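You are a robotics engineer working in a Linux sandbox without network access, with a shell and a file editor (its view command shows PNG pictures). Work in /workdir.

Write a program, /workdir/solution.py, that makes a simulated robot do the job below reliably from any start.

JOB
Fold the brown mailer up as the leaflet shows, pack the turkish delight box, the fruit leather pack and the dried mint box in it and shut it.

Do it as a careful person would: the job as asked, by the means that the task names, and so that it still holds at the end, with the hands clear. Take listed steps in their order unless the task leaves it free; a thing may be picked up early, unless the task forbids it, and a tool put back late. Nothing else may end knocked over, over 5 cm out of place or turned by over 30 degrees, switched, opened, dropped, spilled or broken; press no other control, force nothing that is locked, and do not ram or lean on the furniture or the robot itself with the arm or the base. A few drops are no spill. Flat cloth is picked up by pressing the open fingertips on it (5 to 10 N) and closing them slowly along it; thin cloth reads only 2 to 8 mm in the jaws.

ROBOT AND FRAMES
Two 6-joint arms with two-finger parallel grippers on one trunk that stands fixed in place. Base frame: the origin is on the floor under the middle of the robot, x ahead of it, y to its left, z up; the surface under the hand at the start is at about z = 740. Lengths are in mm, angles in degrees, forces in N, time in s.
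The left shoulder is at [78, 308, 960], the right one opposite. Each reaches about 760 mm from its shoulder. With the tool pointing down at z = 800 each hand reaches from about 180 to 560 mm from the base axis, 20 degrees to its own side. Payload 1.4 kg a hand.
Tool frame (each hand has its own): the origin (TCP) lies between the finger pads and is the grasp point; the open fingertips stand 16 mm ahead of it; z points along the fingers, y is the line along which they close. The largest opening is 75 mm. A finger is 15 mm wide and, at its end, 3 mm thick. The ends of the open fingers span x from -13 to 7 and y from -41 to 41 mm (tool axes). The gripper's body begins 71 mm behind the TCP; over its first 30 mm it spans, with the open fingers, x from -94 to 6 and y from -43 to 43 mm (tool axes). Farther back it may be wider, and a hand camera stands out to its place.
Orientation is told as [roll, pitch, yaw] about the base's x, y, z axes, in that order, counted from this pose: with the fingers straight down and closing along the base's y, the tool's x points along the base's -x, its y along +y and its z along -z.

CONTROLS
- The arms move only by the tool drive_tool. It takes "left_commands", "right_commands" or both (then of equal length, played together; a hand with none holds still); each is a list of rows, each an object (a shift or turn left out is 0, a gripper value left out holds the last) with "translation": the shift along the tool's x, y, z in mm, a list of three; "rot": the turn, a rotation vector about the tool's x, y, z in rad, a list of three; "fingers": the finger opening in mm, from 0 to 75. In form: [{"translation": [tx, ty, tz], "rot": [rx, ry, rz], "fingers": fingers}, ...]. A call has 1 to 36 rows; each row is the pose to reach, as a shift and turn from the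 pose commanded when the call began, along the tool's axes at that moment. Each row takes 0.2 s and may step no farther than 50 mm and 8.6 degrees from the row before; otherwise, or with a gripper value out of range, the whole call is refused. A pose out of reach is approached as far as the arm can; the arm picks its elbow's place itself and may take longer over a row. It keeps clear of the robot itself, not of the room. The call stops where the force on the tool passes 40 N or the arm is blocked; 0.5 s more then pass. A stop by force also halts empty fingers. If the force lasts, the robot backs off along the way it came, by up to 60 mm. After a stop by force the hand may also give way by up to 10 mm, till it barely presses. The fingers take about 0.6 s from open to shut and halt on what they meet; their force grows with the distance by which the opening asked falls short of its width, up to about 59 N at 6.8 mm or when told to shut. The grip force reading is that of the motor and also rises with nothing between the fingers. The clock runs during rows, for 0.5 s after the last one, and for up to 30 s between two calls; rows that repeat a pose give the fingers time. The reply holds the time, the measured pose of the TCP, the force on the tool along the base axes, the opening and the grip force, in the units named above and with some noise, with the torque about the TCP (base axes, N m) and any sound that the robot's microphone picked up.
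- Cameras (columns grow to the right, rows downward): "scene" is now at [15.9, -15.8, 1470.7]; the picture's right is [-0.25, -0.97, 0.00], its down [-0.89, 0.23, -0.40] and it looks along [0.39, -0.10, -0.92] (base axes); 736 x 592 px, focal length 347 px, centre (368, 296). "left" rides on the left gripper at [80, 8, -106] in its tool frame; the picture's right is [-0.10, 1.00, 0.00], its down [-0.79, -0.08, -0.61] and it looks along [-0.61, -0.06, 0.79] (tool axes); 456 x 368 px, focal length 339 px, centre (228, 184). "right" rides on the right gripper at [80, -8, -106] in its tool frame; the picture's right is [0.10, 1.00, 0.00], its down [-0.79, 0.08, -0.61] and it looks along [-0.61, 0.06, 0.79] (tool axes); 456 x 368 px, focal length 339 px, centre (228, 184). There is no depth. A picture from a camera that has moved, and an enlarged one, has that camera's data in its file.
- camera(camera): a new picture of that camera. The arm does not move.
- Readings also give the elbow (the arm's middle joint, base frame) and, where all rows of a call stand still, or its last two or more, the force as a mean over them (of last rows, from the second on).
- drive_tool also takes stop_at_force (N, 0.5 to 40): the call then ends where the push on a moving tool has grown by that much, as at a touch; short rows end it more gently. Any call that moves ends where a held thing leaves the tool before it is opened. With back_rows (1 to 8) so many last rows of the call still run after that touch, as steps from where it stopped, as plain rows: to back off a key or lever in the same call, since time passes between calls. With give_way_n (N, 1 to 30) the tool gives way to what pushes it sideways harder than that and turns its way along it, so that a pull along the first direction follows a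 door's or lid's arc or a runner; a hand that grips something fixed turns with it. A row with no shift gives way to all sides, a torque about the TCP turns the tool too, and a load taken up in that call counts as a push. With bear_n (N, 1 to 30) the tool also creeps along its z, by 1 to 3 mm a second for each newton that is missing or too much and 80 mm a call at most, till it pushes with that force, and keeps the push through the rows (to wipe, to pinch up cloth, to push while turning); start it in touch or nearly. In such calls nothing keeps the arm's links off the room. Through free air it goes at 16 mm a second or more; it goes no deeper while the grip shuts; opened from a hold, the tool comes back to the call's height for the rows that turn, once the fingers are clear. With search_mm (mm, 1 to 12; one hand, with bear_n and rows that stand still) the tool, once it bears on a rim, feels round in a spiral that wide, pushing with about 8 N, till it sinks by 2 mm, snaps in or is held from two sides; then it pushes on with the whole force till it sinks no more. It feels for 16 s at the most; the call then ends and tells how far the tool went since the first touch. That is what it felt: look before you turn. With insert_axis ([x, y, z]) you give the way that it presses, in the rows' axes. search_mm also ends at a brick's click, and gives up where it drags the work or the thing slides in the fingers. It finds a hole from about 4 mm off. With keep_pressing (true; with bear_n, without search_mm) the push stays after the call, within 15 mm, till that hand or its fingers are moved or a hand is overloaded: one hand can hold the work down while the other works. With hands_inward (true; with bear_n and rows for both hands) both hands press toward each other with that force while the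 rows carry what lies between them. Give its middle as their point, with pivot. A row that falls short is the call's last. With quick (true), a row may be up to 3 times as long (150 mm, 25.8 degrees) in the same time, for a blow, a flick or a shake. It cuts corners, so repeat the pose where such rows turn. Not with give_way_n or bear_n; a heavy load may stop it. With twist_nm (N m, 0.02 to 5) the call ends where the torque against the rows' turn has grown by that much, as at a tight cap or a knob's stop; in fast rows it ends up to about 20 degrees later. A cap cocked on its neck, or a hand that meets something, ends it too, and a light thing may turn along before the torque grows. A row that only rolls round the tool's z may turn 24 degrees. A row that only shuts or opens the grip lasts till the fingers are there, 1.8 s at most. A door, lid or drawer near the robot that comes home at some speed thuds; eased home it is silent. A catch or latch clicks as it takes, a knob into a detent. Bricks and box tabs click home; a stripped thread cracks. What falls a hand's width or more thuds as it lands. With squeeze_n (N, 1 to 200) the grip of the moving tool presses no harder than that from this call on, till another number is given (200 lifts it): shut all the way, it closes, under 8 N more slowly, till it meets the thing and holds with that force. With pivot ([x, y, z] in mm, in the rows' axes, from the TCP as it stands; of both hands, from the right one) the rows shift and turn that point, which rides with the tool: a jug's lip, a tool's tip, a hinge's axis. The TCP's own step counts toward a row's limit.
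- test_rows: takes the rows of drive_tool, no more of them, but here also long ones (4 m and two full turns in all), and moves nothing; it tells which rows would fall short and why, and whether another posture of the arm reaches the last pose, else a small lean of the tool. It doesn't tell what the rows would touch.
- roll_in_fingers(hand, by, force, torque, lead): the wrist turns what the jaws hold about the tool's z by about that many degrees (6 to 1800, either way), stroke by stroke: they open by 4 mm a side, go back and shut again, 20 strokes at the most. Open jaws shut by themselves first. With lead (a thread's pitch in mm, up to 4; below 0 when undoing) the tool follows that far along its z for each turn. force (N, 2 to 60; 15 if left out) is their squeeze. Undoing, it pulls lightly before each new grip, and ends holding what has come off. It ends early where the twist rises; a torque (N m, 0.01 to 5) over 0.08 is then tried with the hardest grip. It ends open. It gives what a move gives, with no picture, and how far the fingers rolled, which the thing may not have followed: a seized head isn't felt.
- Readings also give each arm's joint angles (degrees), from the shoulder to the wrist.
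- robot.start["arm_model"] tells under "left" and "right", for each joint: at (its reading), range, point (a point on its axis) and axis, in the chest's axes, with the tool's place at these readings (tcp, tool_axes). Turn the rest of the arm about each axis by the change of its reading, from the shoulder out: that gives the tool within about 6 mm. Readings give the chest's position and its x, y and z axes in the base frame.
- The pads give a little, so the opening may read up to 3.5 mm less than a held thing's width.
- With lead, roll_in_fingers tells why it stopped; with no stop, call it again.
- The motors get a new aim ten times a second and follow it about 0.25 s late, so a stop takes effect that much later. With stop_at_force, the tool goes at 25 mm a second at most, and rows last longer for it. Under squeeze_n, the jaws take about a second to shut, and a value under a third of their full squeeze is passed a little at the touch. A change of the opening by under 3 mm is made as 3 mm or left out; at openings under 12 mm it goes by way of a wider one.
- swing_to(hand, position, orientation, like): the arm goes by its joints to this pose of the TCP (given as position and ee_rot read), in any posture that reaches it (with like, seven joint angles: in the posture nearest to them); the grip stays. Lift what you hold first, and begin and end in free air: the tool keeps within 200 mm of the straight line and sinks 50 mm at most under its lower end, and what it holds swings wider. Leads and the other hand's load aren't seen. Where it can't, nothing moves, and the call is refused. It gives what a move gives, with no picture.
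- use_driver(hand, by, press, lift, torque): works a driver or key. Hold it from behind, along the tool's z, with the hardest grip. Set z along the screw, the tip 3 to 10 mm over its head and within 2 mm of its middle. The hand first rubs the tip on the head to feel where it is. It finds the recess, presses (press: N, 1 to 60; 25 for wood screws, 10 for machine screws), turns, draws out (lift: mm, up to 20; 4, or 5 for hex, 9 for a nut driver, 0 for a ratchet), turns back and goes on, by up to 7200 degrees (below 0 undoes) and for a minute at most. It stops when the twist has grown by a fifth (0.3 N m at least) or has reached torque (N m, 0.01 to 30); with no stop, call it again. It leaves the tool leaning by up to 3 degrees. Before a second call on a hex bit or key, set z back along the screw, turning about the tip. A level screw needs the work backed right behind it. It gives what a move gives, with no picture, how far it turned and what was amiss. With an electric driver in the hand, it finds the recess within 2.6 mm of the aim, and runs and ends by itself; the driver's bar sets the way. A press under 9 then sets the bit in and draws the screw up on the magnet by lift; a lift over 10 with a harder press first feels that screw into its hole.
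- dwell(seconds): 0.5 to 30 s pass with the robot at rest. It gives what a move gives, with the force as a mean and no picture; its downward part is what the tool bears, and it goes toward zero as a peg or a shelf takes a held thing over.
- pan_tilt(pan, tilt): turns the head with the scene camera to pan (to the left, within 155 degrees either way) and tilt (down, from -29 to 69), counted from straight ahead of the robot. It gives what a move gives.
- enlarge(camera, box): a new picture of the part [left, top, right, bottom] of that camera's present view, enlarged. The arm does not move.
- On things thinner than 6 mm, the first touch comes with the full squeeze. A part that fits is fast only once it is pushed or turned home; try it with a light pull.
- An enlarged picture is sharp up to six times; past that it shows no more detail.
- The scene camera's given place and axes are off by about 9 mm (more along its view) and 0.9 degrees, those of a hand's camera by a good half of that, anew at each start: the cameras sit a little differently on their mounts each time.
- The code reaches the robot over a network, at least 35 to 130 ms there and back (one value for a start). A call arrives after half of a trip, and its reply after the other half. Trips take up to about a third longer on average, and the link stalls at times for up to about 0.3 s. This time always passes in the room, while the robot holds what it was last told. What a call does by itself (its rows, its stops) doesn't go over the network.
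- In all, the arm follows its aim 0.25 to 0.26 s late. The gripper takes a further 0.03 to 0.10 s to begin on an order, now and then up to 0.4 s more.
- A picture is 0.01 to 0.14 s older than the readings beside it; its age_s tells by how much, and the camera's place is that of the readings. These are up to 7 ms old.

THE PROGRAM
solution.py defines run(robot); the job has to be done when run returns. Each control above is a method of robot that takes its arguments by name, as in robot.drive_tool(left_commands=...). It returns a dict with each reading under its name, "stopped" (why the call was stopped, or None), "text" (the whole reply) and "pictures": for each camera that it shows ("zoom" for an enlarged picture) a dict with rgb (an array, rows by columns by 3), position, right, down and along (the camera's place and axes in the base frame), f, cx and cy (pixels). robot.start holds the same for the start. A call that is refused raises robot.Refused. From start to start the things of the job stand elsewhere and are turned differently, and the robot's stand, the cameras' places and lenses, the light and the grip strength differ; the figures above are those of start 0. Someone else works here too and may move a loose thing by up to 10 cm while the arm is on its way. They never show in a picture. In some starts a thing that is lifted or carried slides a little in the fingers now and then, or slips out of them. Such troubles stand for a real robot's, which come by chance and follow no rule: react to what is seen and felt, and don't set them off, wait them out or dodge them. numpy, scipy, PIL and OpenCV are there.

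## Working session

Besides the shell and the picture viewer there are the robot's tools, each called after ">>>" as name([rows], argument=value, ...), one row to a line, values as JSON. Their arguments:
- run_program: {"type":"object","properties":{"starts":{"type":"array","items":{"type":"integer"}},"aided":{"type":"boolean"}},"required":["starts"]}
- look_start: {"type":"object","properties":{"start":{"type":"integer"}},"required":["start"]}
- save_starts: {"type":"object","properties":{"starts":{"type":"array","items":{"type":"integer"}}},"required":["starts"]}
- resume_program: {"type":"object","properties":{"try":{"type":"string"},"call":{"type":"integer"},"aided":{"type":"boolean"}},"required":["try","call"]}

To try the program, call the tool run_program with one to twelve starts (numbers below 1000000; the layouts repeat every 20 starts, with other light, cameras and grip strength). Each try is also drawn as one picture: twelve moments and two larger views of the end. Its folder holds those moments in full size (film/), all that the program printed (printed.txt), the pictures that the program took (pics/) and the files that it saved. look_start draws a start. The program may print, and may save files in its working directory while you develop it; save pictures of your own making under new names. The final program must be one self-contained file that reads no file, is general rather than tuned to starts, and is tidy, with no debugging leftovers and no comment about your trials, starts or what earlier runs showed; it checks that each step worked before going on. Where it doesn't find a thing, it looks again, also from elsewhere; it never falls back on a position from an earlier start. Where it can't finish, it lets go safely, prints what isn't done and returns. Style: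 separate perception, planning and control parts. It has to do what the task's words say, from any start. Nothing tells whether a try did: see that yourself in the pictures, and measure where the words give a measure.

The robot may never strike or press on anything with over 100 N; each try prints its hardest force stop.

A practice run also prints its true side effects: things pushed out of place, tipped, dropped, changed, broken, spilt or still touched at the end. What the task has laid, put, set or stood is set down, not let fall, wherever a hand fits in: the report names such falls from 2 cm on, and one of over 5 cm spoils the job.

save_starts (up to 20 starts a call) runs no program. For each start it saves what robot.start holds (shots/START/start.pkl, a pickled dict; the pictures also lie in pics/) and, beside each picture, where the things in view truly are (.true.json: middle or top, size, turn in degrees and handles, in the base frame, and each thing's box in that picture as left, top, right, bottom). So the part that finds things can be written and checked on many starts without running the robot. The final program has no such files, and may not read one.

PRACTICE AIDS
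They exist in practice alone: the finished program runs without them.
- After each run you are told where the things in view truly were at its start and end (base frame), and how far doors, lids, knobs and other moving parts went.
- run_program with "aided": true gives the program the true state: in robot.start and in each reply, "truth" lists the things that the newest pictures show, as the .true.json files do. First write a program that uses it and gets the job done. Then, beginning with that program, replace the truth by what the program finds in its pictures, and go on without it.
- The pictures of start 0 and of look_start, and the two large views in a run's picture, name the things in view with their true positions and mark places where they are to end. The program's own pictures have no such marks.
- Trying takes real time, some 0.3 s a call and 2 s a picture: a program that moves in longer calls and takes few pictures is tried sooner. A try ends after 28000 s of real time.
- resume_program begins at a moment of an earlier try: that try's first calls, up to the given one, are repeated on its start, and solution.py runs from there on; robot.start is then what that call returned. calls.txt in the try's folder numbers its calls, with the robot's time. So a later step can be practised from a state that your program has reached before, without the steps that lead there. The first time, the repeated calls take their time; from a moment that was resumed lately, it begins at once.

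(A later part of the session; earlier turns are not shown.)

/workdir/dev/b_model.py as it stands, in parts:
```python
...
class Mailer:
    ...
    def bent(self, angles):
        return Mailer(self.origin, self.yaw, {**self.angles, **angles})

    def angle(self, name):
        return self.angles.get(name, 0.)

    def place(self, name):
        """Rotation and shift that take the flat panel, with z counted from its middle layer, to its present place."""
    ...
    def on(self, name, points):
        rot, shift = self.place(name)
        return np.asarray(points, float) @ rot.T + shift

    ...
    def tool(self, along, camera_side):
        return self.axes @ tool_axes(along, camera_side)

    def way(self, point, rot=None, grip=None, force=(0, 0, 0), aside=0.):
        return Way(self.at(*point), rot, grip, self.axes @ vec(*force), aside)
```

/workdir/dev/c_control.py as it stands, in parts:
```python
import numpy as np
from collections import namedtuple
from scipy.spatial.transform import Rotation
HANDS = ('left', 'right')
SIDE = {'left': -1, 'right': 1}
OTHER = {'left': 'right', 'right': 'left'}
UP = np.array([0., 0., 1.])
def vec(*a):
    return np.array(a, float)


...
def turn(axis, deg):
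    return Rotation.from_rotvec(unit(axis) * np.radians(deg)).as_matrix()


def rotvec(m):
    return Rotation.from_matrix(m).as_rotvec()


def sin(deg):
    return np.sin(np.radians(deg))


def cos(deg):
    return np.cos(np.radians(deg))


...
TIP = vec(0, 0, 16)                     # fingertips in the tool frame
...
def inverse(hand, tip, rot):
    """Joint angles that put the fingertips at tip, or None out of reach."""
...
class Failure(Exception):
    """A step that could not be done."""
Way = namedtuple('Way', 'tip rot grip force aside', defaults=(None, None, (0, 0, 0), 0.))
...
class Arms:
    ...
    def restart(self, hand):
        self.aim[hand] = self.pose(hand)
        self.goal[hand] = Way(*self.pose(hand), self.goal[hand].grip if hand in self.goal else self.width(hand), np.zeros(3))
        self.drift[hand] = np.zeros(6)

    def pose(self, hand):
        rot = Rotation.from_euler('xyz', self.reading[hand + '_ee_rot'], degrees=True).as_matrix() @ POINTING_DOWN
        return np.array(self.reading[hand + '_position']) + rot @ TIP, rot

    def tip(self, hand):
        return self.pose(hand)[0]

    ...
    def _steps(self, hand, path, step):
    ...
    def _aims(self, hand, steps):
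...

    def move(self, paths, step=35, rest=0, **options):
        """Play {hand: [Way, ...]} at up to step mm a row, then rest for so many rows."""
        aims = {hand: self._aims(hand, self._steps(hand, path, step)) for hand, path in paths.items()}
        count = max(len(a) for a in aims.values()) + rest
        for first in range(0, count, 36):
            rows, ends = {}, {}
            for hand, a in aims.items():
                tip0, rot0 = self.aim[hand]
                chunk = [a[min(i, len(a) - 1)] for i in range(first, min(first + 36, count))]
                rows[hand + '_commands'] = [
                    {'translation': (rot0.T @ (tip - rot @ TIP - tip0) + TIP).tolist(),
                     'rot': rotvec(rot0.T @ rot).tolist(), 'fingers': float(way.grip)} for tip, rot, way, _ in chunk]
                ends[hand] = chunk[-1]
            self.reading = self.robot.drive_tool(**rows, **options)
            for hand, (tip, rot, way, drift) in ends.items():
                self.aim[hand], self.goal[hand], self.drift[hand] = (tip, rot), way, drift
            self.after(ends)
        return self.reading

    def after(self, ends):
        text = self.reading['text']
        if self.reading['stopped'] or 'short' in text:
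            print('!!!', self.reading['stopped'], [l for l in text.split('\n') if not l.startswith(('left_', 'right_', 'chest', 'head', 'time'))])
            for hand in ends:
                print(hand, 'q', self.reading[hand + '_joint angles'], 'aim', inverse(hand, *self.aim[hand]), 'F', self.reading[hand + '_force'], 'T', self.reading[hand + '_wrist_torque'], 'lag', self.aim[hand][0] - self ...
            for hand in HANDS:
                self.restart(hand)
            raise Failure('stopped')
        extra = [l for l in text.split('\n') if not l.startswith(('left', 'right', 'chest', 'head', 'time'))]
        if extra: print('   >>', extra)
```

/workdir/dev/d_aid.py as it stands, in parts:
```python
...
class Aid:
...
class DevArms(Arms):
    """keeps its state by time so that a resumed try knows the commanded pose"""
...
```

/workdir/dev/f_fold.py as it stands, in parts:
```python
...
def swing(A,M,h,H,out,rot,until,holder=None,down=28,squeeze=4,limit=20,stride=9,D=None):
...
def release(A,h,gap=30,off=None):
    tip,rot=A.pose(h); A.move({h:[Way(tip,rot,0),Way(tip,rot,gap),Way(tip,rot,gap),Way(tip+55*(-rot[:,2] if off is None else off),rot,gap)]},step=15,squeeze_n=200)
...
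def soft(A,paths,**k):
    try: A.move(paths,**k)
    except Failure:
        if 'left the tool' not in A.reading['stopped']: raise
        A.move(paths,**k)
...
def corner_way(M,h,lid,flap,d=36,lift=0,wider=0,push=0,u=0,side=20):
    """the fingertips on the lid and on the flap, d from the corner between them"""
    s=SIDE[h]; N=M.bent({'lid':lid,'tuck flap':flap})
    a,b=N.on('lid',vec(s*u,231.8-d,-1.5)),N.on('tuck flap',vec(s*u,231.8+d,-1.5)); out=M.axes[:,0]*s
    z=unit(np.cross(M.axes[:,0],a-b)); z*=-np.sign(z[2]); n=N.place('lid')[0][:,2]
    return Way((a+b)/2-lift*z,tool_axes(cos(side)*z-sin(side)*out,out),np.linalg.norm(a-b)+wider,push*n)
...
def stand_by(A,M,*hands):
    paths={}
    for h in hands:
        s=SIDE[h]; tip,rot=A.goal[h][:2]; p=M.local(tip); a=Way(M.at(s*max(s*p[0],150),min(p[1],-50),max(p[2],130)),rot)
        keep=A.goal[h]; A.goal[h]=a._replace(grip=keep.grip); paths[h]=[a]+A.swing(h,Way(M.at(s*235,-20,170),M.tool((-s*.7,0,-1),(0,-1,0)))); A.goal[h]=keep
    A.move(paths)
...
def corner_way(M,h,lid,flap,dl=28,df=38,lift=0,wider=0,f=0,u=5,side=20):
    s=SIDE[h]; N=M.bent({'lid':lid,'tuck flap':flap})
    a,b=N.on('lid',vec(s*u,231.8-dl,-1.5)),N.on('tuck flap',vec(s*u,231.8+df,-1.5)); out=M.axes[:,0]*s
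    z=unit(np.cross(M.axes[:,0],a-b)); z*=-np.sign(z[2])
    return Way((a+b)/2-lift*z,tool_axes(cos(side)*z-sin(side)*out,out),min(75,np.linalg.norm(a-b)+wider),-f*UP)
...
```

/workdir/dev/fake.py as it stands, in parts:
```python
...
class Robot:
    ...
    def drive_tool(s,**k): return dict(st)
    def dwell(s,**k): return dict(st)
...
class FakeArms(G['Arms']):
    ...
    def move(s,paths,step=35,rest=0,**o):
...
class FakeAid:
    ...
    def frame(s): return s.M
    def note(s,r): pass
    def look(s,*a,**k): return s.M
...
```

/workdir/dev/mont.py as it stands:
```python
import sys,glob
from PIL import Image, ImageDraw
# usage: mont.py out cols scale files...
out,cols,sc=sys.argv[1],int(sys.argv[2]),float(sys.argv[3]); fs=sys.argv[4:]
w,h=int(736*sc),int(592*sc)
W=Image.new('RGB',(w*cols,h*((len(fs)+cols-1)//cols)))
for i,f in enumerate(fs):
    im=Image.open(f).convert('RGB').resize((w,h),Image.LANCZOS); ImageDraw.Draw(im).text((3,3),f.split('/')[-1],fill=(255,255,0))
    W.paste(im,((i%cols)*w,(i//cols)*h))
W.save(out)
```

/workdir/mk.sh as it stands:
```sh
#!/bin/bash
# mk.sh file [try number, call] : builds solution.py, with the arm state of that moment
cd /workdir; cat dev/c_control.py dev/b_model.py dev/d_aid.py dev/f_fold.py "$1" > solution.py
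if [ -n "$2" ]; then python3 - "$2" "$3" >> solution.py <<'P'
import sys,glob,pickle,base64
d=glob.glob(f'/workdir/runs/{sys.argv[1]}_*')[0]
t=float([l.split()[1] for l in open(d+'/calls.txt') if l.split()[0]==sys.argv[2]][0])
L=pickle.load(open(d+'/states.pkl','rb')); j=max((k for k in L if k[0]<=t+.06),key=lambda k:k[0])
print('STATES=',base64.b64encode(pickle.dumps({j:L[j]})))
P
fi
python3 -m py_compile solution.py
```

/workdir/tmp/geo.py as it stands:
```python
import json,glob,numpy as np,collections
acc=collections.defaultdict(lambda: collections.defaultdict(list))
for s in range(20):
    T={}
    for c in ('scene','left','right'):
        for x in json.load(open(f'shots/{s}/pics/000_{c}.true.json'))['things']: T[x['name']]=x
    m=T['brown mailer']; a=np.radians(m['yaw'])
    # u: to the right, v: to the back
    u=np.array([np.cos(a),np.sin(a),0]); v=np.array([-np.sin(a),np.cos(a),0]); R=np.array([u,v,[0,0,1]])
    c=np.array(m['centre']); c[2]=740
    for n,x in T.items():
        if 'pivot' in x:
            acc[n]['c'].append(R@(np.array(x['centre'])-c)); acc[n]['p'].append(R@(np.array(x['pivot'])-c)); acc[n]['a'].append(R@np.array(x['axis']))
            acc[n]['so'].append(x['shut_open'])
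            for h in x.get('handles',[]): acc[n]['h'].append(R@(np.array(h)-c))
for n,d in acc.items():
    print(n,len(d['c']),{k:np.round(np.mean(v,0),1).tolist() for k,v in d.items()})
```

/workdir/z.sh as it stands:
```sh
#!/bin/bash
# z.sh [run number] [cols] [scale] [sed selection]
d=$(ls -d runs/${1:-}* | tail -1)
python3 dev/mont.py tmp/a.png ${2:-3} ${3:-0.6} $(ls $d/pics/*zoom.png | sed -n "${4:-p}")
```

>>> resume_program(try="075_start7", call=428, aided=true)

```text
start 7: the program ran to its end; ended at 826 s after 44 calls; force stops 0; side effects: none; picture: runs/077_start7/film.png
truly, at the start (base frame, mm): brown mailer middle [322.0, -32.0, 741.0], turned -76.0 degrees; turkish delight box middle [512.0, 265.0, 751.0], turned 23.0 degrees; brown mailer inside top [326.0, -31.0, 743.0], turned -76.0 degrees; fruit leather pack middle [563.0, 176.0, 749.0], turned 8.0 degrees; dried mint box middle [366.0, 329.0, 749.0], turned 113.0 degrees; brown mailer right outer wall middle [352.0, -155.0, 741.0], turned to -0.0 degrees (shut 90.0, open 0.0); brown mailer front wall middle [236.0, -53.0, 741.0], turned to 0.0 degrees (shut 90.0, open 0.0); brown mailer back wall middle [409.0, -11.0, 741.0], turned to -0.0 degrees (shut 90.0, open 0.0); brown mailer right front ear middle [265.0, -165.0, 741.0], turned to -0.0 degrees (shut 90.0, open 0.0); brown mailer right back ear middle [435.0, -123.0, 741.0], turned to 0.0 degrees (shut 90.0, open 0.0); brown mailer right wall top middle [361.0, -189.0, 741.0], turned to 0.0 degrees (shut 90.0, open 0.0); brown mailer right inner wall middle [369.0, -224.0, 741.0], turned to 0.0 degrees (shut 90.0, open 0.0); brown mailer left outer wall middle [293.0, 90.0, 741.0], turned to -0.0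 degrees (shut 90.0, open 0.0); brown mailer left inner wall middle [276.0, 159.0, 741.0], turned to 0.0 degrees (shut 90.0, open 0.0); brown mailer left front ear middle [210.0, 59.0, 741.0], turned to -0.0 degrees (shut 90.0, open 0.0); brown mailer left back ear middle [380.0, 100.0, 741.0], turned to 0.0 degrees (shut 90.0, open 0.0)
truly, at the end (base frame, mm): brown mailer middle [386.0, 5.0, 741.0], turned -89.0 degrees; turkish delight box middle [397.0, 9.0, 754.0], turned -89.0 degrees; fruit leather pack middle [390.0, 12.0, 774.0], turned -89.0 degrees; dried mint box middle [393.0, 8.0, 792.0], turned 91.0 degrees; brown mailer left wall top middle [385.0, 95.0, 807.0], turned to 88.4 degrees (shut 90.0, open 0.0); brown mailer left lid wing middle [381.0, 83.0, 818.0], turned to 99.5 degrees (shut 90.0, open 0.0); brown mailer right wall top middle [388.0, -85.0, 807.0], turned to 83.8 degrees (shut 90.0, open 0.0); brown mailer right lid wing middle [384.0, -73.0, 818.0], turned to 99.6 degrees (shut 90.0, open 0.0); brown mailer left outer wall middle [385.0, 98.0, 774.0], turned to 89.6 degrees (shut 90.0, open 0.0); brown mailer right outer wall middle [388.0, -89.0, 774.0], turned to 89.6 degrees (shut 90.0, open 0.0); brown mailer left inner wall middle [385.0, 91.0, 775.0], turned to 91.0 degrees (shut 90.0, open 0.0); brown mailer right inner wall middle [388.0, -82.0, 775.0], turned to 95.6 degrees (shut 90.0, open 0.0); brown mailer tuck flap middle [323.0, 4.0, 861.0], turned to 49.3 degrees (shut 90.0, open 0.0); brown mailer lid middle [396.0, 5.0, 838.0], turned to 54.3 degrees (shut 90.0, open 0.0); brown mailer front wall middle [330.0, 4.0, 774.0], turned to 90.9 degrees (shut 90.0, open 0.0); brown mailer back wall middle [442.0, 6.0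, 774.0], turned to 91.2 degrees (shut 90.0, open 0.0)
truly, parts that move: brown mailer right outer wall turns from 90 (shut) to 0 (open) degrees: -0 at the start, -0 to 89.6 on the way, 89.6 at the end; brown mailer front wall turns from 90 (shut) to 0 (open) degrees: 0 at the start, 0 to 91.2 on the way, 90.9 at the end; brown mailer back wall turns from 90 (shut) to 0 (open) degrees: -0 at the start, -0 to 91.2 on the way, 91.2 at the end; brown mailer right front ear turns from 90 (shut) to 0 (open) degrees: -0 at the start, -0 to -0 on the way, -0 at the end; brown mailer right back ear turns from 90 (shut) to 0 (open) degrees: 0 at the start, 0 to 0 on the way, 0 at the end; brown mailer right wall top turns from 90 (shut) to 0 (open) degrees: 0 at the start, 0 to 83.8 on the way, 83.8 at the end; brown mailer right inner wall turns from 90 (shut) to 0 (open) degrees: 0 at the start, 0 to 95.6 on the way, 95.6 at the end; brown mailer left outer wall turns from 90 (shut) to 0 (open) degrees: -0 at the start, -0 to 89.6 on the way, 89.6 at the end
state 749.0 749.0 0.3
[held] llw=100 lid=-17 rlw=100 tuck=106 | [381.0, 2.0, 741.0] -88.0 0 | r:[ 32.5  74.  171.2] e[2.5 0.5 7.9] w2.2 F[-1.9  2.7 -4.8]
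[back] llw=100 lid=17 rlw=100 tuck=59 | [381.0, 2.0, 742.0] -88.0 0 | r:[ 31.8  -6.7 179. ] e[ 1.8  0.9 -2.4] w2.2 F[ 0.7 -2.1  0.1]
[flap] llw=100 lid=6 rlw=100 tuck=58 | [381.0, 2.0, 741.0] -88.0 0 |
[over] llw=100 lid=6 rlw=100 tuck=58 | [381.0, 2.0, 741.0] -88.0 0 | l:[ -4.3  35.2 225.8] e[ 0.7 -0.4 -0.5] w50.2 F[0.3 0.1 0. ]
[on] llw=100 lid=6 rlw=100 tuck=62 | [381.0, 2.0, 741.0] -88.0 0 | l:[ -3.7  28.6 192.8] e[ 1.3 -0.9  0.9] w47.2 F[ 0.1  0.1 -0. ]
[(15, 62.6)] llw=100 lid=13 rlw=100 tuck=72 | [381.0, 2.0, 741.0] -88.0 0 | l:[ -4.3  11.9 177.6] e[ 0.7  2.  -1.8] w47.2 F[-0.3 -0.4 -0.8]
[(28, 72.6)] llw=100 lid=22 rlw=100 tuck=83 | [381.0, 2.0, 741.0] -88.0 0 | l:[ -3.1  -3.6 158.7] e[1.9 6.  4.4] w50.5 F[ 0.1 -1.  -3.2]
[(38, 96)] llw=100 lid=44 rlw=100 tuck=85 | [381.0, 2.0, 741.0] -88.0 0 | l:[ -4.6 -23.2 128. ] e[ 0.4 -7.5 -1.4] w48.1 F[-0.4  0.8 -3.5]
[(46, 113)] llw=100 lid=62 rlw=100 tuck=90 | [382.0, 3.0, 741.0] -88.0 0 | l:[ -4.3 -36.  105.3] e[ -0.3 -15.9 -10.5] w39.4 F[-1.1  1.7 -2.3]
[56] llw=100 lid=73 rlw=100 tuck=83 | [385.0, 5.0, 741.0] -89.0 0 | l:[ -4.9 -45.   88.2] e[ -3.3 -14.4 -13.7] w39.2 F[-1.1  1.1 -1.4]
[61] llw=100 lid=80 rlw=100 tuck=78 | [385.0, 5.0, 741.0] -89.0 0 | l:[ -7.8 -47.7  76. ] e[ -6.3 -14.4 -18.5] w39.2 F[-1.3  0.   0.5]
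[66] llw=100 lid=82 rlw=100 tuck=77 | [386.0, 5.0, 741.0] -89.0 0 | l:[ -7.9 -50.7  70.6] e[ -6.4 -14.3 -16.4] w39.4 F[ 0.3  2.9 -2.9]
[flap off] llw=100 lid=80 rlw=100 tuck=61 | [386.0, 5.0, 741.0] -89.0 0 | l:[ -7.2 -56.5  83. ] e[-5.9 -4.1 -9.8] w58.6 F[ 0.2 -0.3 -1.2]
[(80, 5)] llw=100 lid=86 rlw=100 tuck=57 | [386.0, 5.0, 741.0] -89.0 0 | l:[ -7.9 -56.9  76.4] e[-6.7  0.5 -5.5] w58.6 F[ 0.8 -0.8 -3.4]
[(90, 6)] llw=100 lid=87 rlw=100 tuck=43 | [386.0, 5.0, 741.0] -89.0 0 | l:[ -6.4 -58.3  73.4] e[-5.3  0.7  5.4] w58.3 F[  2.7   0.4 -10.3]
[(90, 12)] llw=100 lid=87 rlw=100 tuck=40 | [386.0, 5.0, 741.0] -89.0 0 | l:[ -7.1 -58.3  72. ] e[-6.   0.6  4. ] w58.3 F[  2.4   0.1 -15.2]
[end] llw=100 lid=54 rlw=100 tuck=49 | [386.0, 5.0, 741.0] -89.0 0 | l:[ -0.8 -58.8 148.7] e[0.4 0.1 0.7] w58.6 F[ 0.5 -0.1 -0.5]
[final] llw=100 lid=54 rlw=100 tuck=49 | [386.0, 5.0, 741.0] -89.0 0 | l:[-231.8  -28.2  168. ] e[-0.1  1.  -2. ] w58.6 F[0.2 0.2 0.3] r:[238.9 -19.6 166.3] e[ 0.6  1.3 -3.7] w30.0 F[-1.1  1.  -0.6]
```

```bash
cd /workdir
sed -n '429,440p' runs/077*/calls.txt; cat >> dev/f_fold.py <<'E'
def close_lid(A,D,M,h='left'):
    L=lambda t: D.look(t,hands=[h],P=(0,20,100),half=170); t=M.angle('lid'); b=M.angle('tuck flap'); s=SIDE[h]; o=OTHER[h]; d=42; K=A.goal[o]
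    def W(lid,flap,wider=0,lift=0,squeeze=0.):
        N=M.bent({'lid':lid,'tuck flap':flap}); R=N.place('lid')[0]; Rf=N.place('tuck flap')[0]
        mf=8*(flap-max(b,.635*(flap-12))); ml=8*(lid-max(t,.635*(lid-12))); fn=mf/d; ft=(fn*(d+110*cos(flap))-ml)/(110*sin(flap))
        F=(1-squeeze)*(fn*Rf[:,2]-ft*Rf[:,1])+squeeze*(ml/110*R[:,2]-4.5*R[:,1])
        return corner_way(M,h,lid,flap,d,d,lift,wider)._replace(force=F)
    A.move({h:A.swing(h,W(t,b,16,70),W(t,b,16,35))}); L('over')
    A.move({h:[W(t,b,10)]},step=12); L('on')
    for p in ((t+4,b+17,8),(t+7,90,6),(17,105,5),(22,116,4),(22,116,0,0,1)):
        w=W(*p); A.move({h:[w],o:[K._replace(force=-10*UP-w.force*vec(1,1,0))]},step=10); L(p)
    A.move({o:[K]}); release(A,o); stand_by(A,M,o); L('alone')
    for a in (34,46,54,60,66): A.move({h:[W(a,116,0,0,1)]},step=8); L(a)
    def P(a,back,grip,f,up=0):
        R=turn(M.axes[:,0],back)@M.tool((-s*sin(25),0,-cos(25)),(s,0,0)); y=R[:,1]*np.sign(R[:,1]@M.axes[:,1]); N=M.bent({'lid':a})
        return Way(N.on('lid',vec(s*5,231.8-d,-1.5))-grip/2*y+up*UP,R,grip,f*N.place('lid')[0][:,2])
    soft(A,{h:[P(67,26,56,4),P(70,5,66,4)]},step=8); L('flap off')
    for a,f in ((80,6),(90,8),(90,14)): soft(A,{h:[P(a,0,66,f)]},step=6,rest=2); L((a,f))
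    A.robot.dwell(seconds=4); soft(A,{h:[P(90,0,66,3),P(90,0,66,0,10),P(90,0,66,0,25),P(90,0,66,0,80)]},step=6); L('end')
E
cat > dev/x.py <<'E'
def run(robot):
    A=DevArms(robot); D=Aid(robot,A); D.note(robot.camera(camera='scene')); K={'back wall':90,'front wall':90}; M=D.frame().bent({**K,'lid':6,'tuck flap':58})
    D.show=lambda n: 'lid'==n[-3:] or 'tuck' in n; look=lambda t: D.look(t,hands=[],P=(0,60,120),half=150).bent(K)
    g=A.goal['right']; A.move({'right':[g._replace(tip=g.tip+35*UP)]})
    close_lid(A,D,M,'right'); stand_by(A,M,'right'); robot.dwell(seconds=10); D.look('final')
E
./mk.sh dev/x.py 077 437;  python3 dev/fake.py 381 2 -88 "{'front wall':89,'back wall':90,'lid':6,'tuck flap':58}"
```

```text
429 749.1 s camera
430 752.8 s drive_tool
431 758.4 s dwell
432 758.5 s enlarge
433 760.7 s drive_tool
434 764.3 s dwell
435 764.4 s enlarge
436 765.5 s drive_tool
437 768.2 s drive_tool
438 771.2 s drive_tool
439 777.6 s drive_tool
440 777.7 s enlarge
move 2 close_lid:867 right leans 9
move 3 close_lid:868 right leans 2
move 10 release:447 ARMS 23 ('j5', 'plate', 3)/11
dry run done
```

>>> resume_program(try="077_start7", call=437, aided=true)

```text
start 7: the program crashed; ended at 781 s after 13 calls; force stops 0; side effects: parcel front is still touched; parcel lid is still touched; parcel flap is still touched; picture: runs/078_start7/film.png
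truly, at the start (base frame, mm): brown mailer middle [322.0, -32.0, 741.0], turned -76.0 degrees; turkish delight box middle [512.0, 265.0, 751.0], turned 23.0 degrees; brown mailer inside top [326.0, -31.0, 743.0], turned -76.0 degrees; fruit leather pack middle [563.0, 176.0, 749.0], turned 8.0 degrees; dried mint box middle [366.0, 329.0, 749.0], turned 113.0 degrees; brown mailer right outer wall middle [352.0, -155.0, 741.0], turned to -0.0 degrees (shut 90.0, open 0.0); brown mailer front wall middle [236.0, -53.0, 741.0], turned to 0.0 degrees (shut 90.0, open 0.0); brown mailer back wall middle [409.0, -11.0, 741.0], turned to -0.0 degrees (shut 90.0, open 0.0); brown mailer right front ear middle [265.0, -165.0, 741.0], turned to -0.0 degrees (shut 90.0, open 0.0); brown mailer right back ear middle [435.0, -123.0, 741.0], turned to 0.0 degrees (shut 90.0, open 0.0); brown mailer right wall top middle [361.0, -189.0, 741.0], turned to 0.0 degrees (shut 90.0, open 0.0); brown mailer right inner wall middle [369.0, -224.0, 741.0], turned to 0.0 degrees (shut 90.0, open 0.0); brown mailer left outer wall middle [293.0, 90.0, 741.0], turned to -0.0 degrees (shut 90.0, open 0.0); brown mailer left inner wall middle [276.0, 159.0, 741.0], turned to 0.0 degrees (shut 90.0, open 0.0); brown mailer left front ear middle [210.0, 59.0, 741.0], turned to -0.0 degrees (shut 90.0, open 0.0); brown mailer left back ear middle [380.0, 100.0, 741.0], turned to 0.0 degrees (shut 90.0, open 0.0)
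truly, at the end (base frame, mm): brown mailer middle [381.0, 2.0, 742.0], turned -88.0 degrees; turkish delight box middle [393.0, 7.0, 754.0], turned -88.0 degrees; brown mailer inside top [385.0, 2.0, 743.0], turned -88.0 degrees; fruit leather pack middle [386.0, 10.0, 774.0], turned -88.0 degrees; dried mint box middle [389.0, 6.0, 792.0], turned 92.0 degrees; brown mailer tuck flap middle [375.0, 2.0, 887.0], turned to 114.1 degrees (shut 90.0, open 0.0); brown mailer lid middle [416.0, 3.0, 857.0], turned to 20.9 degrees (shut 90.0, open 0.0); brown mailer left wall top middle [378.0, 92.0, 807.0], turned to 88.4 degrees (shut 90.0, open 0.0); brown mailer left inner wall middle [378.0, 89.0, 775.0], turned to 91.0 degrees (shut 90.0, open 0.0); brown mailer left outer wall middle [378.0, 96.0, 774.0], turned to 89.6 degrees (shut 90.0, open 0.0); brown mailer front wall middle [325.0, 0.0, 774.0], turned to 90.3 degrees (shut 90.0, open 0.0); brown mailer right lid wing middle [397.0, -75.0, 849.0], turned to 99.7 degrees (shut 90.0, open 0.0); brown mailer left lid wing middle [391.0, 81.0, 849.0], turned to 99.6 degrees (shut 90.0, open 0.0); brown mailer right wall top middle [385.0, -88.0, 807.0], turned to 83.8 degrees (shut 90.0, open 0.0); brown mailer back wall middle [437.0, 4.0, 774.0], turned to 91.2 degrees (shut 90.0, open 0.0); brown mailer right inner wall middle [384.0, -84.0, 775.0], turned to 95.6 degrees (shut 90.0, open 0.0)
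truly, parts that move: brown mailer right outer wall turns from 90 (shut) to 0 (open) degrees: -0 at the start, -0 to -0 on the way, -0 at the end; brown mailer front wall turns from 90 (shut) to 0 (open) degrees: 0 at the start, 0 to 90.6 on the way, 90.3 at the end; brown mailer back wall turns from 90 (shut) to 0 (open) degrees: -0 at the start, -0 to 91.2 on the way, 91.2 at the end; brown mailer right front ear turns from 90 (shut) to 0 (open) degrees: -0 at the start, -0 to -0 on the way, -0 at the end; brown mailer right back ear turns from 90 (shut) to 0 (open) degrees: 0 at the start, 0 to 0 on the way, 0 at the end; brown mailer right wall top turns from 90 (shut) to 0 (open) degrees: 0 at the start, 0 to 83.8 on the way, 83.8 at the end; brown mailer right inner wall turns from 90 (shut) to 0 (open) degrees: 0 at the start, 0 to 95.6 on the way, 95.6 at the end; brown mailer left outer wall turns from 90 (shut) to 0 (open) degrees: -0 at the start, -0 to 89.6 on the way, 89.6 at the end
state 768.2 768.2 0.3
[over] lid=6 tuck=58 | [381.0, 2.0, 741.0] -88.0 0 | r:[  3.3  31.6 219.2] e[-1.7 -1.  -8. ] w54.0 F[-0.4  0.5  0.5]
[on] lid=6 tuck=66 | [381.0, 2.0, 741.0] -88.0 0 | r:[  3.6  24.  189.9] e[-1.4 -2.5 -2.7] w48.1 F[-0.4  0.4 -0. ]
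[(10, 75, 8)] lid=7 tuck=91 | [381.0, 2.0, 741.0] -88.0 0 | r:[  4.7  21.7 168.5] e[-0.3  4.3 -7.9] w51.3 F[ 0.3  0.8 -1.3]
[(13, 90, 6)] lid=10 tuck=109 | [381.0, 2.0, 741.0] -88.0 0 | r:[  5.1  23.4 150.4] e[  0.1   9.7 -11.5] w54.3 F[ 0.1  1.7 -2.7]
[(17, 105, 5)] lid=16 tuck=115 | [381.0, 2.0, 741.0] -88.0 0 | r:[  5.9  18.3 139.2] e[ 0.9  7.  -7.7] w51.8 F[-0.3  3.8 -5.2]
!!! stopped in row 2 (right hand): the held thing left the tool; the commanded pose is now the measured one ["left joints allow a turn about the tool's z of: [70.0, -180.0]", "right joints allow a turn about the tool's z of: [0.0, -30.0]", 'stopped in row 2 (right hand): the held thing left the tool; the commanded pose is now the measured one']
right q [35.7, 40.1, 0.0, 71.0, 62.4, 63.9, -52.6] aim [ 34.8  41.3  72.4  55.2  69.5 -54.1] F [1.6, 0.1, 1.4] T [0.0, 0.07, 0.05] lag [ 35.   -5.9 -17.7]
left q [32.7, 20.2, 0.0, 131.1, 3.9, 57.7, -49.0] aim [ 33.3  23.1 134.1  12.7  57.8 -46.9] F [0.6, 1.0, 0.8] T [-0.22, -0.09, 0.02] lag [-62.2  35.9 -32.8]
Traceback (most recent call last):
  File "solution.py", line 883, in run
    close_lid(A,D,M,'right'); stand_by(A,M,'right'); robot.dwell(seconds=10); D.look('final')
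    ~~~~~~~~~^^^^^^^^^^^^^^^
  File "solution.py", line 870, in close_lid
    w=W(*p); A.move({h:[w],o:[K._replace(force=-10*UP-w.force*vec(1,1,0))]},step=10); L(p)
             ~~~~~~^^^^^^^^^^^^^^^^^^^^^^^^^^^^^^^^^^^^^^^^^^^^^^^^^^^^^^^^^^^^^^^^^
  File "solution.py", line 226, in move
    self.after(ends)
    ~~~~~~~~~~^^^^^^
  File "solution.py", line 357, in after
    super().after(ends)
    ~~~~~~~~~~~~~^^^^^^
  File "solution.py", line 237, in after
    raise Failure('stopped')
<run_path>.Failure: stopped
```

```bash
cd /workdir && python3 - <<'E'
s=open('dev/c_control.py').read()
a=s.index("    def move(self, paths"); b=s.index("    def after(self")
s=s[:a]+'''    def move(self, paths, step=35, rest=0, carrying=False, **options):
        """Play {hand: [Way, ...]} at up to step mm a row, then rest for so many rows."""
        steps = {hand: self._steps(hand, path, step) for hand, path in paths.items()}
        count = max(len(s) for s in steps.values()) + rest
        steps = {hand: s + s[-1:] * (count - len(s)) for hand, s in steps.items()}
        self.sounds = ''
        for _ in range(6):
            steps = self._play(steps, options)
            if not steps:
                return
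            if carrying or 'left the tool' not in self.reading['stopped']:
                break
        for hand in HANDS:
            self.restart(hand)
        raise Failure(self.reading['stopped'])

    def _play(self, steps, options):
        """Drive through the steps; after a stop, return those that are left, for both hands."""
        aims = {hand: self._aims(hand, s) for hand, s in steps.items()}
        count = max(len(a) for a in aims.values())
        aims = {hand: a + a[-1:] * (count - len(a)) for hand, a in aims.items()}
        for first in range(0, count, 36):
            rows = {}
            for hand, a in aims.items():
                tip0, rot0 = self.aim[hand]
                rows[hand + '_commands'] = [
                    {'translation': (rot0.T @ (tip - rot @ TIP - tip0) + TIP).tolist(),
                     'rot': rotvec(rot0.T @ rot).tolist(), 'fingers': float(way.grip)} for tip, rot, way, _ in a[first:first + 36]]
            self.reading = self.robot.drive_tool(**rows, **options)
            self.sounds += ' '.join(re.findall('heard:.*', self.reading['text']))
            stop = re.search(r'row (\\d+)', self.reading['stopped'] or '')
            last = min(count, first + (int(stop[1]) if stop else 36)) - 1
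            for hand, a in aims.items():
                tip, rot, self.goal[hand], self.drift[hand] = a[last]
                self.aim[hand] = tip, rot
            self.after(aims)
            if self.reading['stopped']:
                self.aim = {hand: self.pose(hand) for hand in HANDS}
                return {hand: [a[2] for a in aims[hand][last:]] if hand in aims else [self.goal[hand]] for hand in HANDS}
        return None

    def after(self, ends):
        text = self.reading['text']
        extra = [l for l in text.split('\\n') if not l.startswith(('left', 'right', 'chest', 'head', 'time'))]
        if extra: print('   >>', extra)
        if self.reading['stopped'] and 'left the tool' not in self.reading['stopped']:
            for hand in ends:
                print(hand, 'q', self.reading[hand + '_joint angles'], 'aim', inverse(hand, *self.aim[hand]), 'F', self.reading[hand + '_force'], 'lag', self.aim[hand][0] - self.tip(hand))
'''
s=s.replace("import numpy as np\n","import re\nimport numpy as np\n",1)
open('dev/c_control.py','w').write(s)
s=open('dev/f_fold.py').read()
s=s.replace("mf=8*(flap","mf=5*(flap").replace("ml=8*(lid","ml=6*(lid")
open('dev/f_fold.py','w').write(s)
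E
./mk.sh dev/x.py 077 437;  python3 dev/fake.py 381 2 -88 "{'front wall':89,'back wall':90,'lid':6,'tuck flap':58}"
```

```text
move 2 close_lid:886 right leans 9
move 3 close_lid:887 right leans 2
move 10 release:466 ARMS 23 ('j5', 'plate', 3)/11
dry run done
```

>>> resume_program(try="077_start7", call=437, aided=true)

```text
start 7: the program crashed; ended at 783 s after 18 calls; force stops 1, the hardest at 40 N; side effects: parcel lid is still touched; parcel flap is still touched; picture: runs/079_start7/film.png
truly, at the start (base frame, mm): brown mailer middle [322.0, -32.0, 741.0], turned -76.0 degrees; turkish delight box middle [512.0, 265.0, 751.0], turned 23.0 degrees; brown mailer inside top [326.0, -31.0, 743.0], turned -76.0 degrees; fruit leather pack middle [563.0, 176.0, 749.0], turned 8.0 degrees; dried mint box middle [366.0, 329.0, 749.0], turned 113.0 degrees; brown mailer right outer wall middle [352.0, -155.0, 741.0], turned to -0.0 degrees (shut 90.0, open 0.0); brown mailer front wall middle [236.0, -53.0, 741.0], turned to 0.0 degrees (shut 90.0, open 0.0); brown mailer back wall middle [409.0, -11.0, 741.0], turned to -0.0 degrees (shut 90.0, open 0.0); brown mailer right front ear middle [265.0, -165.0, 741.0], turned to -0.0 degrees (shut 90.0, open 0.0); brown mailer right back ear middle [435.0, -123.0, 741.0], turned to 0.0 degrees (shut 90.0, open 0.0); brown mailer right wall top middle [361.0, -189.0, 741.0], turned to 0.0 degrees (shut 90.0, open 0.0); brown mailer right inner wall middle [369.0, -224.0, 741.0], turned to 0.0 degrees (shut 90.0, open 0.0); brown mailer left outer wall middle [293.0, 90.0, 741.0], turned to -0.0 degrees (shut 90.0, open 0.0); brown mailer left inner wall middle [276.0, 159.0, 741.0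], turned to 0.0 degrees (shut 90.0, open 0.0); brown mailer left front ear middle [210.0, 59.0, 741.0], turned to -0.0 degrees (shut 90.0, open 0.0); brown mailer left back ear middle [380.0, 100.0, 741.0], turned to 0.0 degrees (shut 90.0, open 0.0)
truly, at the end (base frame, mm): brown mailer middle [383.0, 4.0, 741.0], turned -89.0 degrees; turkish delight box middle [394.0, 9.0, 754.0], turned -89.0 degrees; brown mailer inside top [387.0, 4.0, 743.0], turned -89.0 degrees; fruit leather pack middle [387.0, 12.0, 774.0], turned -89.0 degrees; dried mint box middle [391.0, 8.0, 792.0], turned 92.0 degrees; brown mailer tuck flap middle [389.0, 4.0, 906.0], turned to 94.0 degrees (shut 90.0, open 0.0); brown mailer lid middle [427.0, 5.0, 860.0], turned to 10.7 degrees (shut 90.0, open 0.0); brown mailer front wall middle [326.0, 3.0, 774.0], turned to 90.3 degrees (shut 90.0, open 0.0); brown mailer left inner wall middle [381.0, 91.0, 775.0], turned to 90.0 degrees (shut 90.0, open 0.0); brown mailer left wall top middle [381.0, 95.0, 807.0], turned to 89.3 degrees (shut 90.0, open 0.0); brown mailer left outer wall middle [381.0, 98.0, 774.0], turned to 89.6 degrees (shut 90.0, open 0.0); brown mailer right lid wing middle [406.0, -73.0, 856.0], turned to 99.7 degrees (shut 90.0, open 0.0); brown mailer left lid wing middle [403.0, 83.0, 856.0], turned to 99.6 degrees (shut 90.0, open 0.0); brown mailer right wall top middle [384.0, -86.0, 807.0], turned to 83.8 degrees (shut 90.0, open 0.0); brown mailer back wall middle [439.0, 5.0, 774.0], turned to 90.8 degrees (shut 90.0, open 0.0); brown mailer right inner wall middle [384.0, -82.0, 775.0], turned to 95.5 degrees (shut 90.0, open 0.0)
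truly, parts that move: brown mailer right outer wall turns from 90 (shut) to 0 (open) degrees: -0 at the start, -0 to -0 on the way, -0 at the end; brown mailer front wall turns from 90 (shut) to 0 (open) degrees: 0 at the start, 0 to 90.6 on the way, 90.3 at the end; brown mailer back wall turns from 90 (shut) to 0 (open) degrees: -0 at the start, -0 to 91 on the way, 90.8 at the end; brown mailer right front ear turns from 90 (shut) to 0 (open) degrees: -0 at the start, -0 to -0 on the way, -0 at the end; brown mailer right back ear turns from 90 (shut) to 0 (open) degrees: 0 at the start, 0 to 0 on the way, 0 at the end; brown mailer right wall top turns from 90 (shut) to 0 (open) degrees: 0 at the start, 0 to 83.8 on the way, 83.8 at the end; brown mailer right inner wall turns from 90 (shut) to 0 (open) degrees: 0 at the start, 0 to 95.5 on the way, 95.5 at the end; brown mailer left outer wall turns from 90 (shut) to 0 (open) degrees: -0 at the start, -0 to 89.6 on the way, 89.6 at the end
state 768.2 768.2 0.3
[over] lid=6 tuck=58 | [381.0, 2.0, 741.0] -88.0 0 | r:[  3.3  31.6 219.2] e[-1.7 -1.  -8. ] w54.0 F[-0.4  0.5  0.5]
[on] lid=6 tuck=67 | [381.0, 2.0, 741.0] -88.0 0 | r:[  4.1  24.2 189.5] e[-0.9 -2.3 -3.1] w48.1 F[-0.4  0.4 -0. ]
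[(10, 75, 8)] lid=8 tuck=81 | [381.0, 2.0, 741.0] -88.0 0 | r:[  3.6  18.7 174.9] e[-1.4  1.2 -1.5] w51.0 F[-0.6  0.9 -2.7]
[(13, 90, 6)] lid=8 tuck=81 | [381.0, 2.0, 741.0] -88.0 0 | r:[  4.3  20.9 174.6] e[-0.7  7.2 12.7] w54.3 F[-1.5  1.2 -7.5]
[(17, 105, 5)] lid=8 tuck=81 | [381.0, 2.0, 741.0] -88.0 0 | r:[  3.9  20.8 173.9] e[-1.1  9.5 27.1] w54.3 F[ -3.4   2.9 -14.2]
[(22, 116, 4)] lid=7 tuck=82 | [381.0, 2.0, 741.0] -88.0 0 | r:[  4.   20.1 173.6] e[-1.  11.  39.1] w51.6 F[ -4.6   3.9 -18.3]
[(22, 116, 0, 0, 1)] lid=7 tuck=82 | [381.0, 2.0, 742.0] -88.0 0 | r:[  3.5  19.  173.6] e[-1.5  9.9 39.1] w49.7 F[ -4.2   1.3 -17.6]
   >> ['stops so far: 1, the hardest at 40 N', 'stopped in row 7 (right hand): the force on the tool passed its limit at 40 N (the readings are from after the stop); the commanded pose is now the measured one']
left q [32.7, 20.6, 0.0, 131.1, 5.5, 58.2, -49.0] aim [ 32.2  21.1 131.5   4.8  58.6 -48.8] F [-0.2, 0.0, -1.0] lag [ 1.8  3.9 -4.3]
Traceback (most recent call last):
  File "solution.py", line 902, in run
    close_lid(A,D,M,'right'); stand_by(A,M,'right'); robot.dwell(seconds=10); D.look('final')
    ~~~~~~~~~^^^^^^^^^^^^^^^
  File "solution.py", line 890, in close_lid
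    A.move({o:[K]}); release(A,o); stand_by(A,M,o); L('alone')
                     ~~~~~~~^^^^^
  File "solution.py", line 466, in release
    tip,rot=A.pose(h); A.move({h:[Way(tip,rot,0),Way(tip,rot,gap),Way(tip,rot,gap),Way(tip+55*(-rot[:,2] if off is None else off),rot,gap)]},step=15,squeeze_n=200)
                       ~~~~~~^^^^^^^^^^^^^^^^^^^^^^^^^^^^^^^^^^^^^^^^^^^^^^^^^^^^^^^^^^^^^^^^^^^^^^^^^^^^^^^^^^^^^^^^^^^^^^^^^^^^^^^^^^^^^^^^^^^^^^^^^^^^^^^^^^^^^^
  File "solution.py", line 225, in move
    raise Failure(self.reading['stopped'])
<run_path>.Failure: stopped in row 7 (right hand): the force on the tool passed its limit at 40 N (the readings are from after the stop); the commanded pose is now the measured one
```

```bash
cd /workdir && python3 - <<'E'
s=open('dev/f_fold.py').read()
s=s.replace("A.swing(h,W(t,b,16,70),W(t,b,16,35))","A.swing(h,W(t,b,28,70),W(t,b,28,35))").replace("W(t,b,10)]","W(t,b,28)]").replace("((t+4,b+17,8),(t+7,90,6),(17,105,5),(22,116,4),(22,116,0,0,1))","((t+4,b+17,26),(t+7,90,24),(17,105,22),(22,116,20),(22,116,6),(22,116,0,0,1))")
open('dev/f_fold.py','w').write(s)
E
./mk.sh dev/x.py 077 437;  python3 dev/fake.py 381 2 -88 "{'front wall':89,'back wall':90,'lid':6,'tuck flap':58}"
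```

```text
move 2 close_lid:886 right leans 9
move 3 close_lid:887 right leans 2
move 11 release:466 ARMS 23 ('j5', 'plate', 3)/11
dry run done
```

>>> resume_program(try="077_start7", call=437, aided=true)

```text
start 7: the program ran to its end; ended at 830 s after 46 calls; force stops 0; side effects: none; picture: runs/080_start7/film.png
truly, at the start (base frame, mm): brown mailer middle [322.0, -32.0, 741.0], turned -76.0 degrees; turkish delight box middle [512.0, 265.0, 751.0], turned 23.0 degrees; brown mailer inside top [326.0, -31.0, 743.0], turned -76.0 degrees; fruit leather pack middle [563.0, 176.0, 749.0], turned 8.0 degrees; dried mint box middle [366.0, 329.0, 749.0], turned 113.0 degrees; brown mailer right outer wall middle [352.0, -155.0, 741.0], turned to -0.0 degrees (shut 90.0, open 0.0); brown mailer front wall middle [236.0, -53.0, 741.0], turned to 0.0 degrees (shut 90.0, open 0.0); brown mailer back wall middle [409.0, -11.0, 741.0], turned to -0.0 degrees (shut 90.0, open 0.0); brown mailer right front ear middle [265.0, -165.0, 741.0], turned to -0.0 degrees (shut 90.0, open 0.0); brown mailer right back ear middle [435.0, -123.0, 741.0], turned to 0.0 degrees (shut 90.0, open 0.0); brown mailer right wall top middle [361.0, -189.0, 741.0], turned to 0.0 degrees (shut 90.0, open 0.0); brown mailer right inner wall middle [369.0, -224.0, 741.0], turned to 0.0 degrees (shut 90.0, open 0.0); brown mailer left outer wall middle [293.0, 90.0, 741.0], turned to -0.0 degrees (shut 90.0, open 0.0); brown mailer left inner wall middle [276.0, 159.0, 741.0], turned to 0.0 degrees (shut 90.0, open 0.0); brown mailer left front ear middle [210.0, 59.0, 741.0], turned to -0.0 degrees (shut 90.0, open 0.0); brown mailer left back ear middle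 [380.0, 100.0, 741.0], turned to 0.0 degrees (shut 90.0, open 0.0)
truly, at the end (base frame, mm): brown mailer middle [375.0, 2.0, 741.0], turned -90.0 degrees; fruit leather pack middle [381.0, 10.0, 774.0], turned -91.0 degrees; dried mint box middle [384.0, 6.0, 792.0], turned 90.0 degrees; brown mailer right wall top middle [375.0, -88.0, 807.0], turned to 83.7 degrees (shut 90.0, open 0.0); brown mailer left wall top middle [375.0, 92.0, 807.0], turned to 88.3 degrees (shut 90.0, open 0.0); brown mailer right outer wall middle [375.0, -92.0, 774.0], turned to 89.6 degrees (shut 90.0, open 0.0); brown mailer left outer wall middle [375.0, 95.0, 774.0], turned to 89.6 degrees (shut 90.0, open 0.0); brown mailer right inner wall middle [375.0, -85.0, 775.0], turned to 95.7 degrees (shut 90.0, open 0.0); brown mailer left inner wall middle [375.0, 88.0, 775.0], turned to 91.1 degrees (shut 90.0, open 0.0); brown mailer right lid wing middle [376.0, -76.0, 780.0], turned to 99.6 degrees (shut 90.0, open 0.0); brown mailer left lid wing middle [376.0, 80.0, 781.0], turned to 99.5 degrees (shut 90.0, open 0.0); brown mailer lid middle [375.0, 2.0, 804.0], turned to 91.5 degrees (shut 90.0, open 0.0); brown mailer front wall middle [318.0, 2.0, 774.0], turned to 89.3 degrees (shut 90.0, open 0.0); brown mailer tuck flap middle [321.0, 2.0, 773.0], turned to 88.1 degrees (shut 90.0, open 0.0); brown mailer back wall middle [431.0, 2.0, 774.0], turned to 90.9 degrees (shut 90.0, open 0.0)
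truly, parts that move: brown mailer right outer wall turns from 90 (shut) to 0 (open) degrees: -0 at the start, -0 to 89.6 on the way, 89.6 at the end; brown mailer front wall turns from 90 (shut) to 0 (open) degrees: 0 at the start, 0 to 90.9 on the way, 89.3 at the end; brown mailer back wall turns from 90 (shut) to 0 (open) degrees: -0 at the start, -0 to 91.2 on the way, 90.9 at the end; brown mailer right front ear turns from 90 (shut) to 0 (open) degrees: -0 at the start, -0 to -0 on the way, -0 at the end; brown mailer right back ear turns from 90 (shut) to 0 (open) degrees: 0 at the start, 0 to 0 on the way, 0 at the end; brown mailer right wall top turns from 90 (shut) to 0 (open) degrees: 0 at the start, 0 to 83.8 on the way, 83.7 at the end; brown mailer right inner wall turns from 90 (shut) to 0 (open) degrees: 0 at the start, 0 to 95.7 on the way, 95.7 at the end; brown mailer left outer wall turns from 90 (shut) to 0 (open) degrees: -0 at the start, -0 to 89.6 on the way, 89.6 at the end
2 0.3
[over] lid=6 tuck=58 | [381.0, 2.0, 741.0] -88.0 0 | r:[  3.3  31.8 220. ] e[-1.7 -0.8 -7.2] w65.3 F[-0.6  0.6 -0.1]
[on] lid=6 tuck=66 | [381.0, 2.0, 741.0] -88.0 0 | r:[  4.3  25.4 190.3] e[-0.7 -1.1 -2.3] w65.3 F[-1.   0.3 -1. ]
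[(10, 75, 26)] lid=8 tuck=80 | [381.0, 2.0, 741.0] -88.0 0 | r:[  4.3  19.7 174.3] e[-0.7  2.2 -2.1] w71.0 F[-0.5  0.6 -2.1]
[(13, 90, 24)] lid=8 tuck=80 | [381.0, 2.0, 742.0] -88.0 0 | r:[  4.6  20.2 173.6] e[-0.4  6.5 11.7] w71.0 F[-2.   1.4 -8.1]
[(17, 105, 22)] lid=8 tuck=80 | [381.0, 2.0, 741.0] -88.0 0 | r:[  5.   20.4 172.8] e[-0.   9.1 25.9] w71.0 F[ -3.6   2.9 -14.1]
[(22, 116, 20)] lid=8 tuck=81 | [381.0, 2.0, 741.0] -88.0 0 | r:[  5.1  19.6 172.4] e[ 0.1 10.4 38. ] w68.3 F[ -4.5   3.9 -17.9]
[(22, 116, 6)] lid=6 tuck=84 | [381.0, 2.0, 742.0] -88.0 0 | r:[  5.   17.8 172.3] e[-0.   8.7 37.8] w56.2 F[ -4.    4.2 -17.7]
[(22, 116, 0, 0, 1)] lid=5 tuck=86 | [381.0, 3.0, 742.0] -88.0 1 | r:[  5.5  19.7 173.1] e[-0.5 10.6 38.6] w50.2 F[ -4.2   1.7 -18.4]
[alone] lid=20 tuck=115 | [381.0, 5.0, 741.0] -88.0 0 | r:[  5.4   9.3 136.9] e[-2.5  0.3  2.4] w47.0 F[-0.   1.  -5.3]
[34] lid=34 tuck=115 | [381.0, 5.0, 741.0] -88.0 0 | r:[  6.1  -3.4 125. ] e[-1.9  0.6  1.8] w47.5 F[-0.   1.7 -5. ]
[46] lid=46 tuck=115 | [381.0, 5.0, 741.0] -88.0 0 | r:[  5.9 -14.  111.4] e[-2.1  0.5  2.1] w47.5 F[ 0.2  2.1 -4.1]
[54] lid=54 tuck=115 | [382.0, 5.0, 741.0] -88.0 0 | r:[  6.2 -19.3 100.9] e[-1.8  1.4  1.9] w47.5 F[ 0.2  2.4 -3.7]
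[60] lid=60 tuck=115 | [383.0, 5.0, 741.0] -88.0 0 | r:[  6.2 -23.1  93.3] e[-1.7  1.7  2.4] w47.5 F[ 0.5  2.6 -3. ]
[66] lid=69 tuck=114 | [386.0, 4.0, 741.0] -88.0 0 | r:[  5.9 -25.9  82.9] e[-1.   4.   0.4] w47.2 F[ 1.7 -0.   0.2]
[flap off] lid=79 tuck=99 | [375.0, 2.0, 741.0] -90.0 0 | r:[  7.3 -37.9  79.9] e[ 0.9 -4.1 -8.4] w67.0 F[ 1.  -1.9  0.1]
[(80, 6)] lid=91 tuck=88 | [375.0, 2.0, 741.0] -90.0 0 | r:[  8.8 -40.8  69.4] e[  2.3  -3.5 -10.4] w67.0 F[ 1.2 -1.9 -0.6]
[(90, 8)] lid=91 tuck=88 | [375.0, 2.0, 741.0] -90.0 0 | r:[  7.2 -40.8  68.2] e[ 0.6 -2.2  0.2] w66.7 F[-0.6 -0.1 -8.2]
[(90, 14)] lid=92 tuck=88 | [375.0, 2.0, 741.0] -90.0 0 | r:[  8.1 -41.   67.1] e[ 1.5 -2.4 -0.9] w66.4 F[ -0.3  -0.4 -13.2]
[end] lid=92 tuck=88 | [375.0, 2.0, 741.0] -90.0 0 | r:[  6.7 -40.5 146.9] e[ 0.1 -1.9 -1.1] w66.7 F[-0.3  0.2 -0.2]
[final] lid=92 | [375.0, 2.0, 741.0] -90.0 0 | l:[-235.   -22.1  168.9] e[-0.8  0.  -1.1] w30.5 F[ 0.7  0.5 -0.2] r:[237.2  -5.6 166.2] e[ 1.6  0.2 -3.8] w66.7 F[-1.5  1.1 -0.3]
```

```bash
cd /workdir
./z.sh 080 3 0.6 '4p;9p;12p;14,15p;20p'
```

```text
(no output)
```

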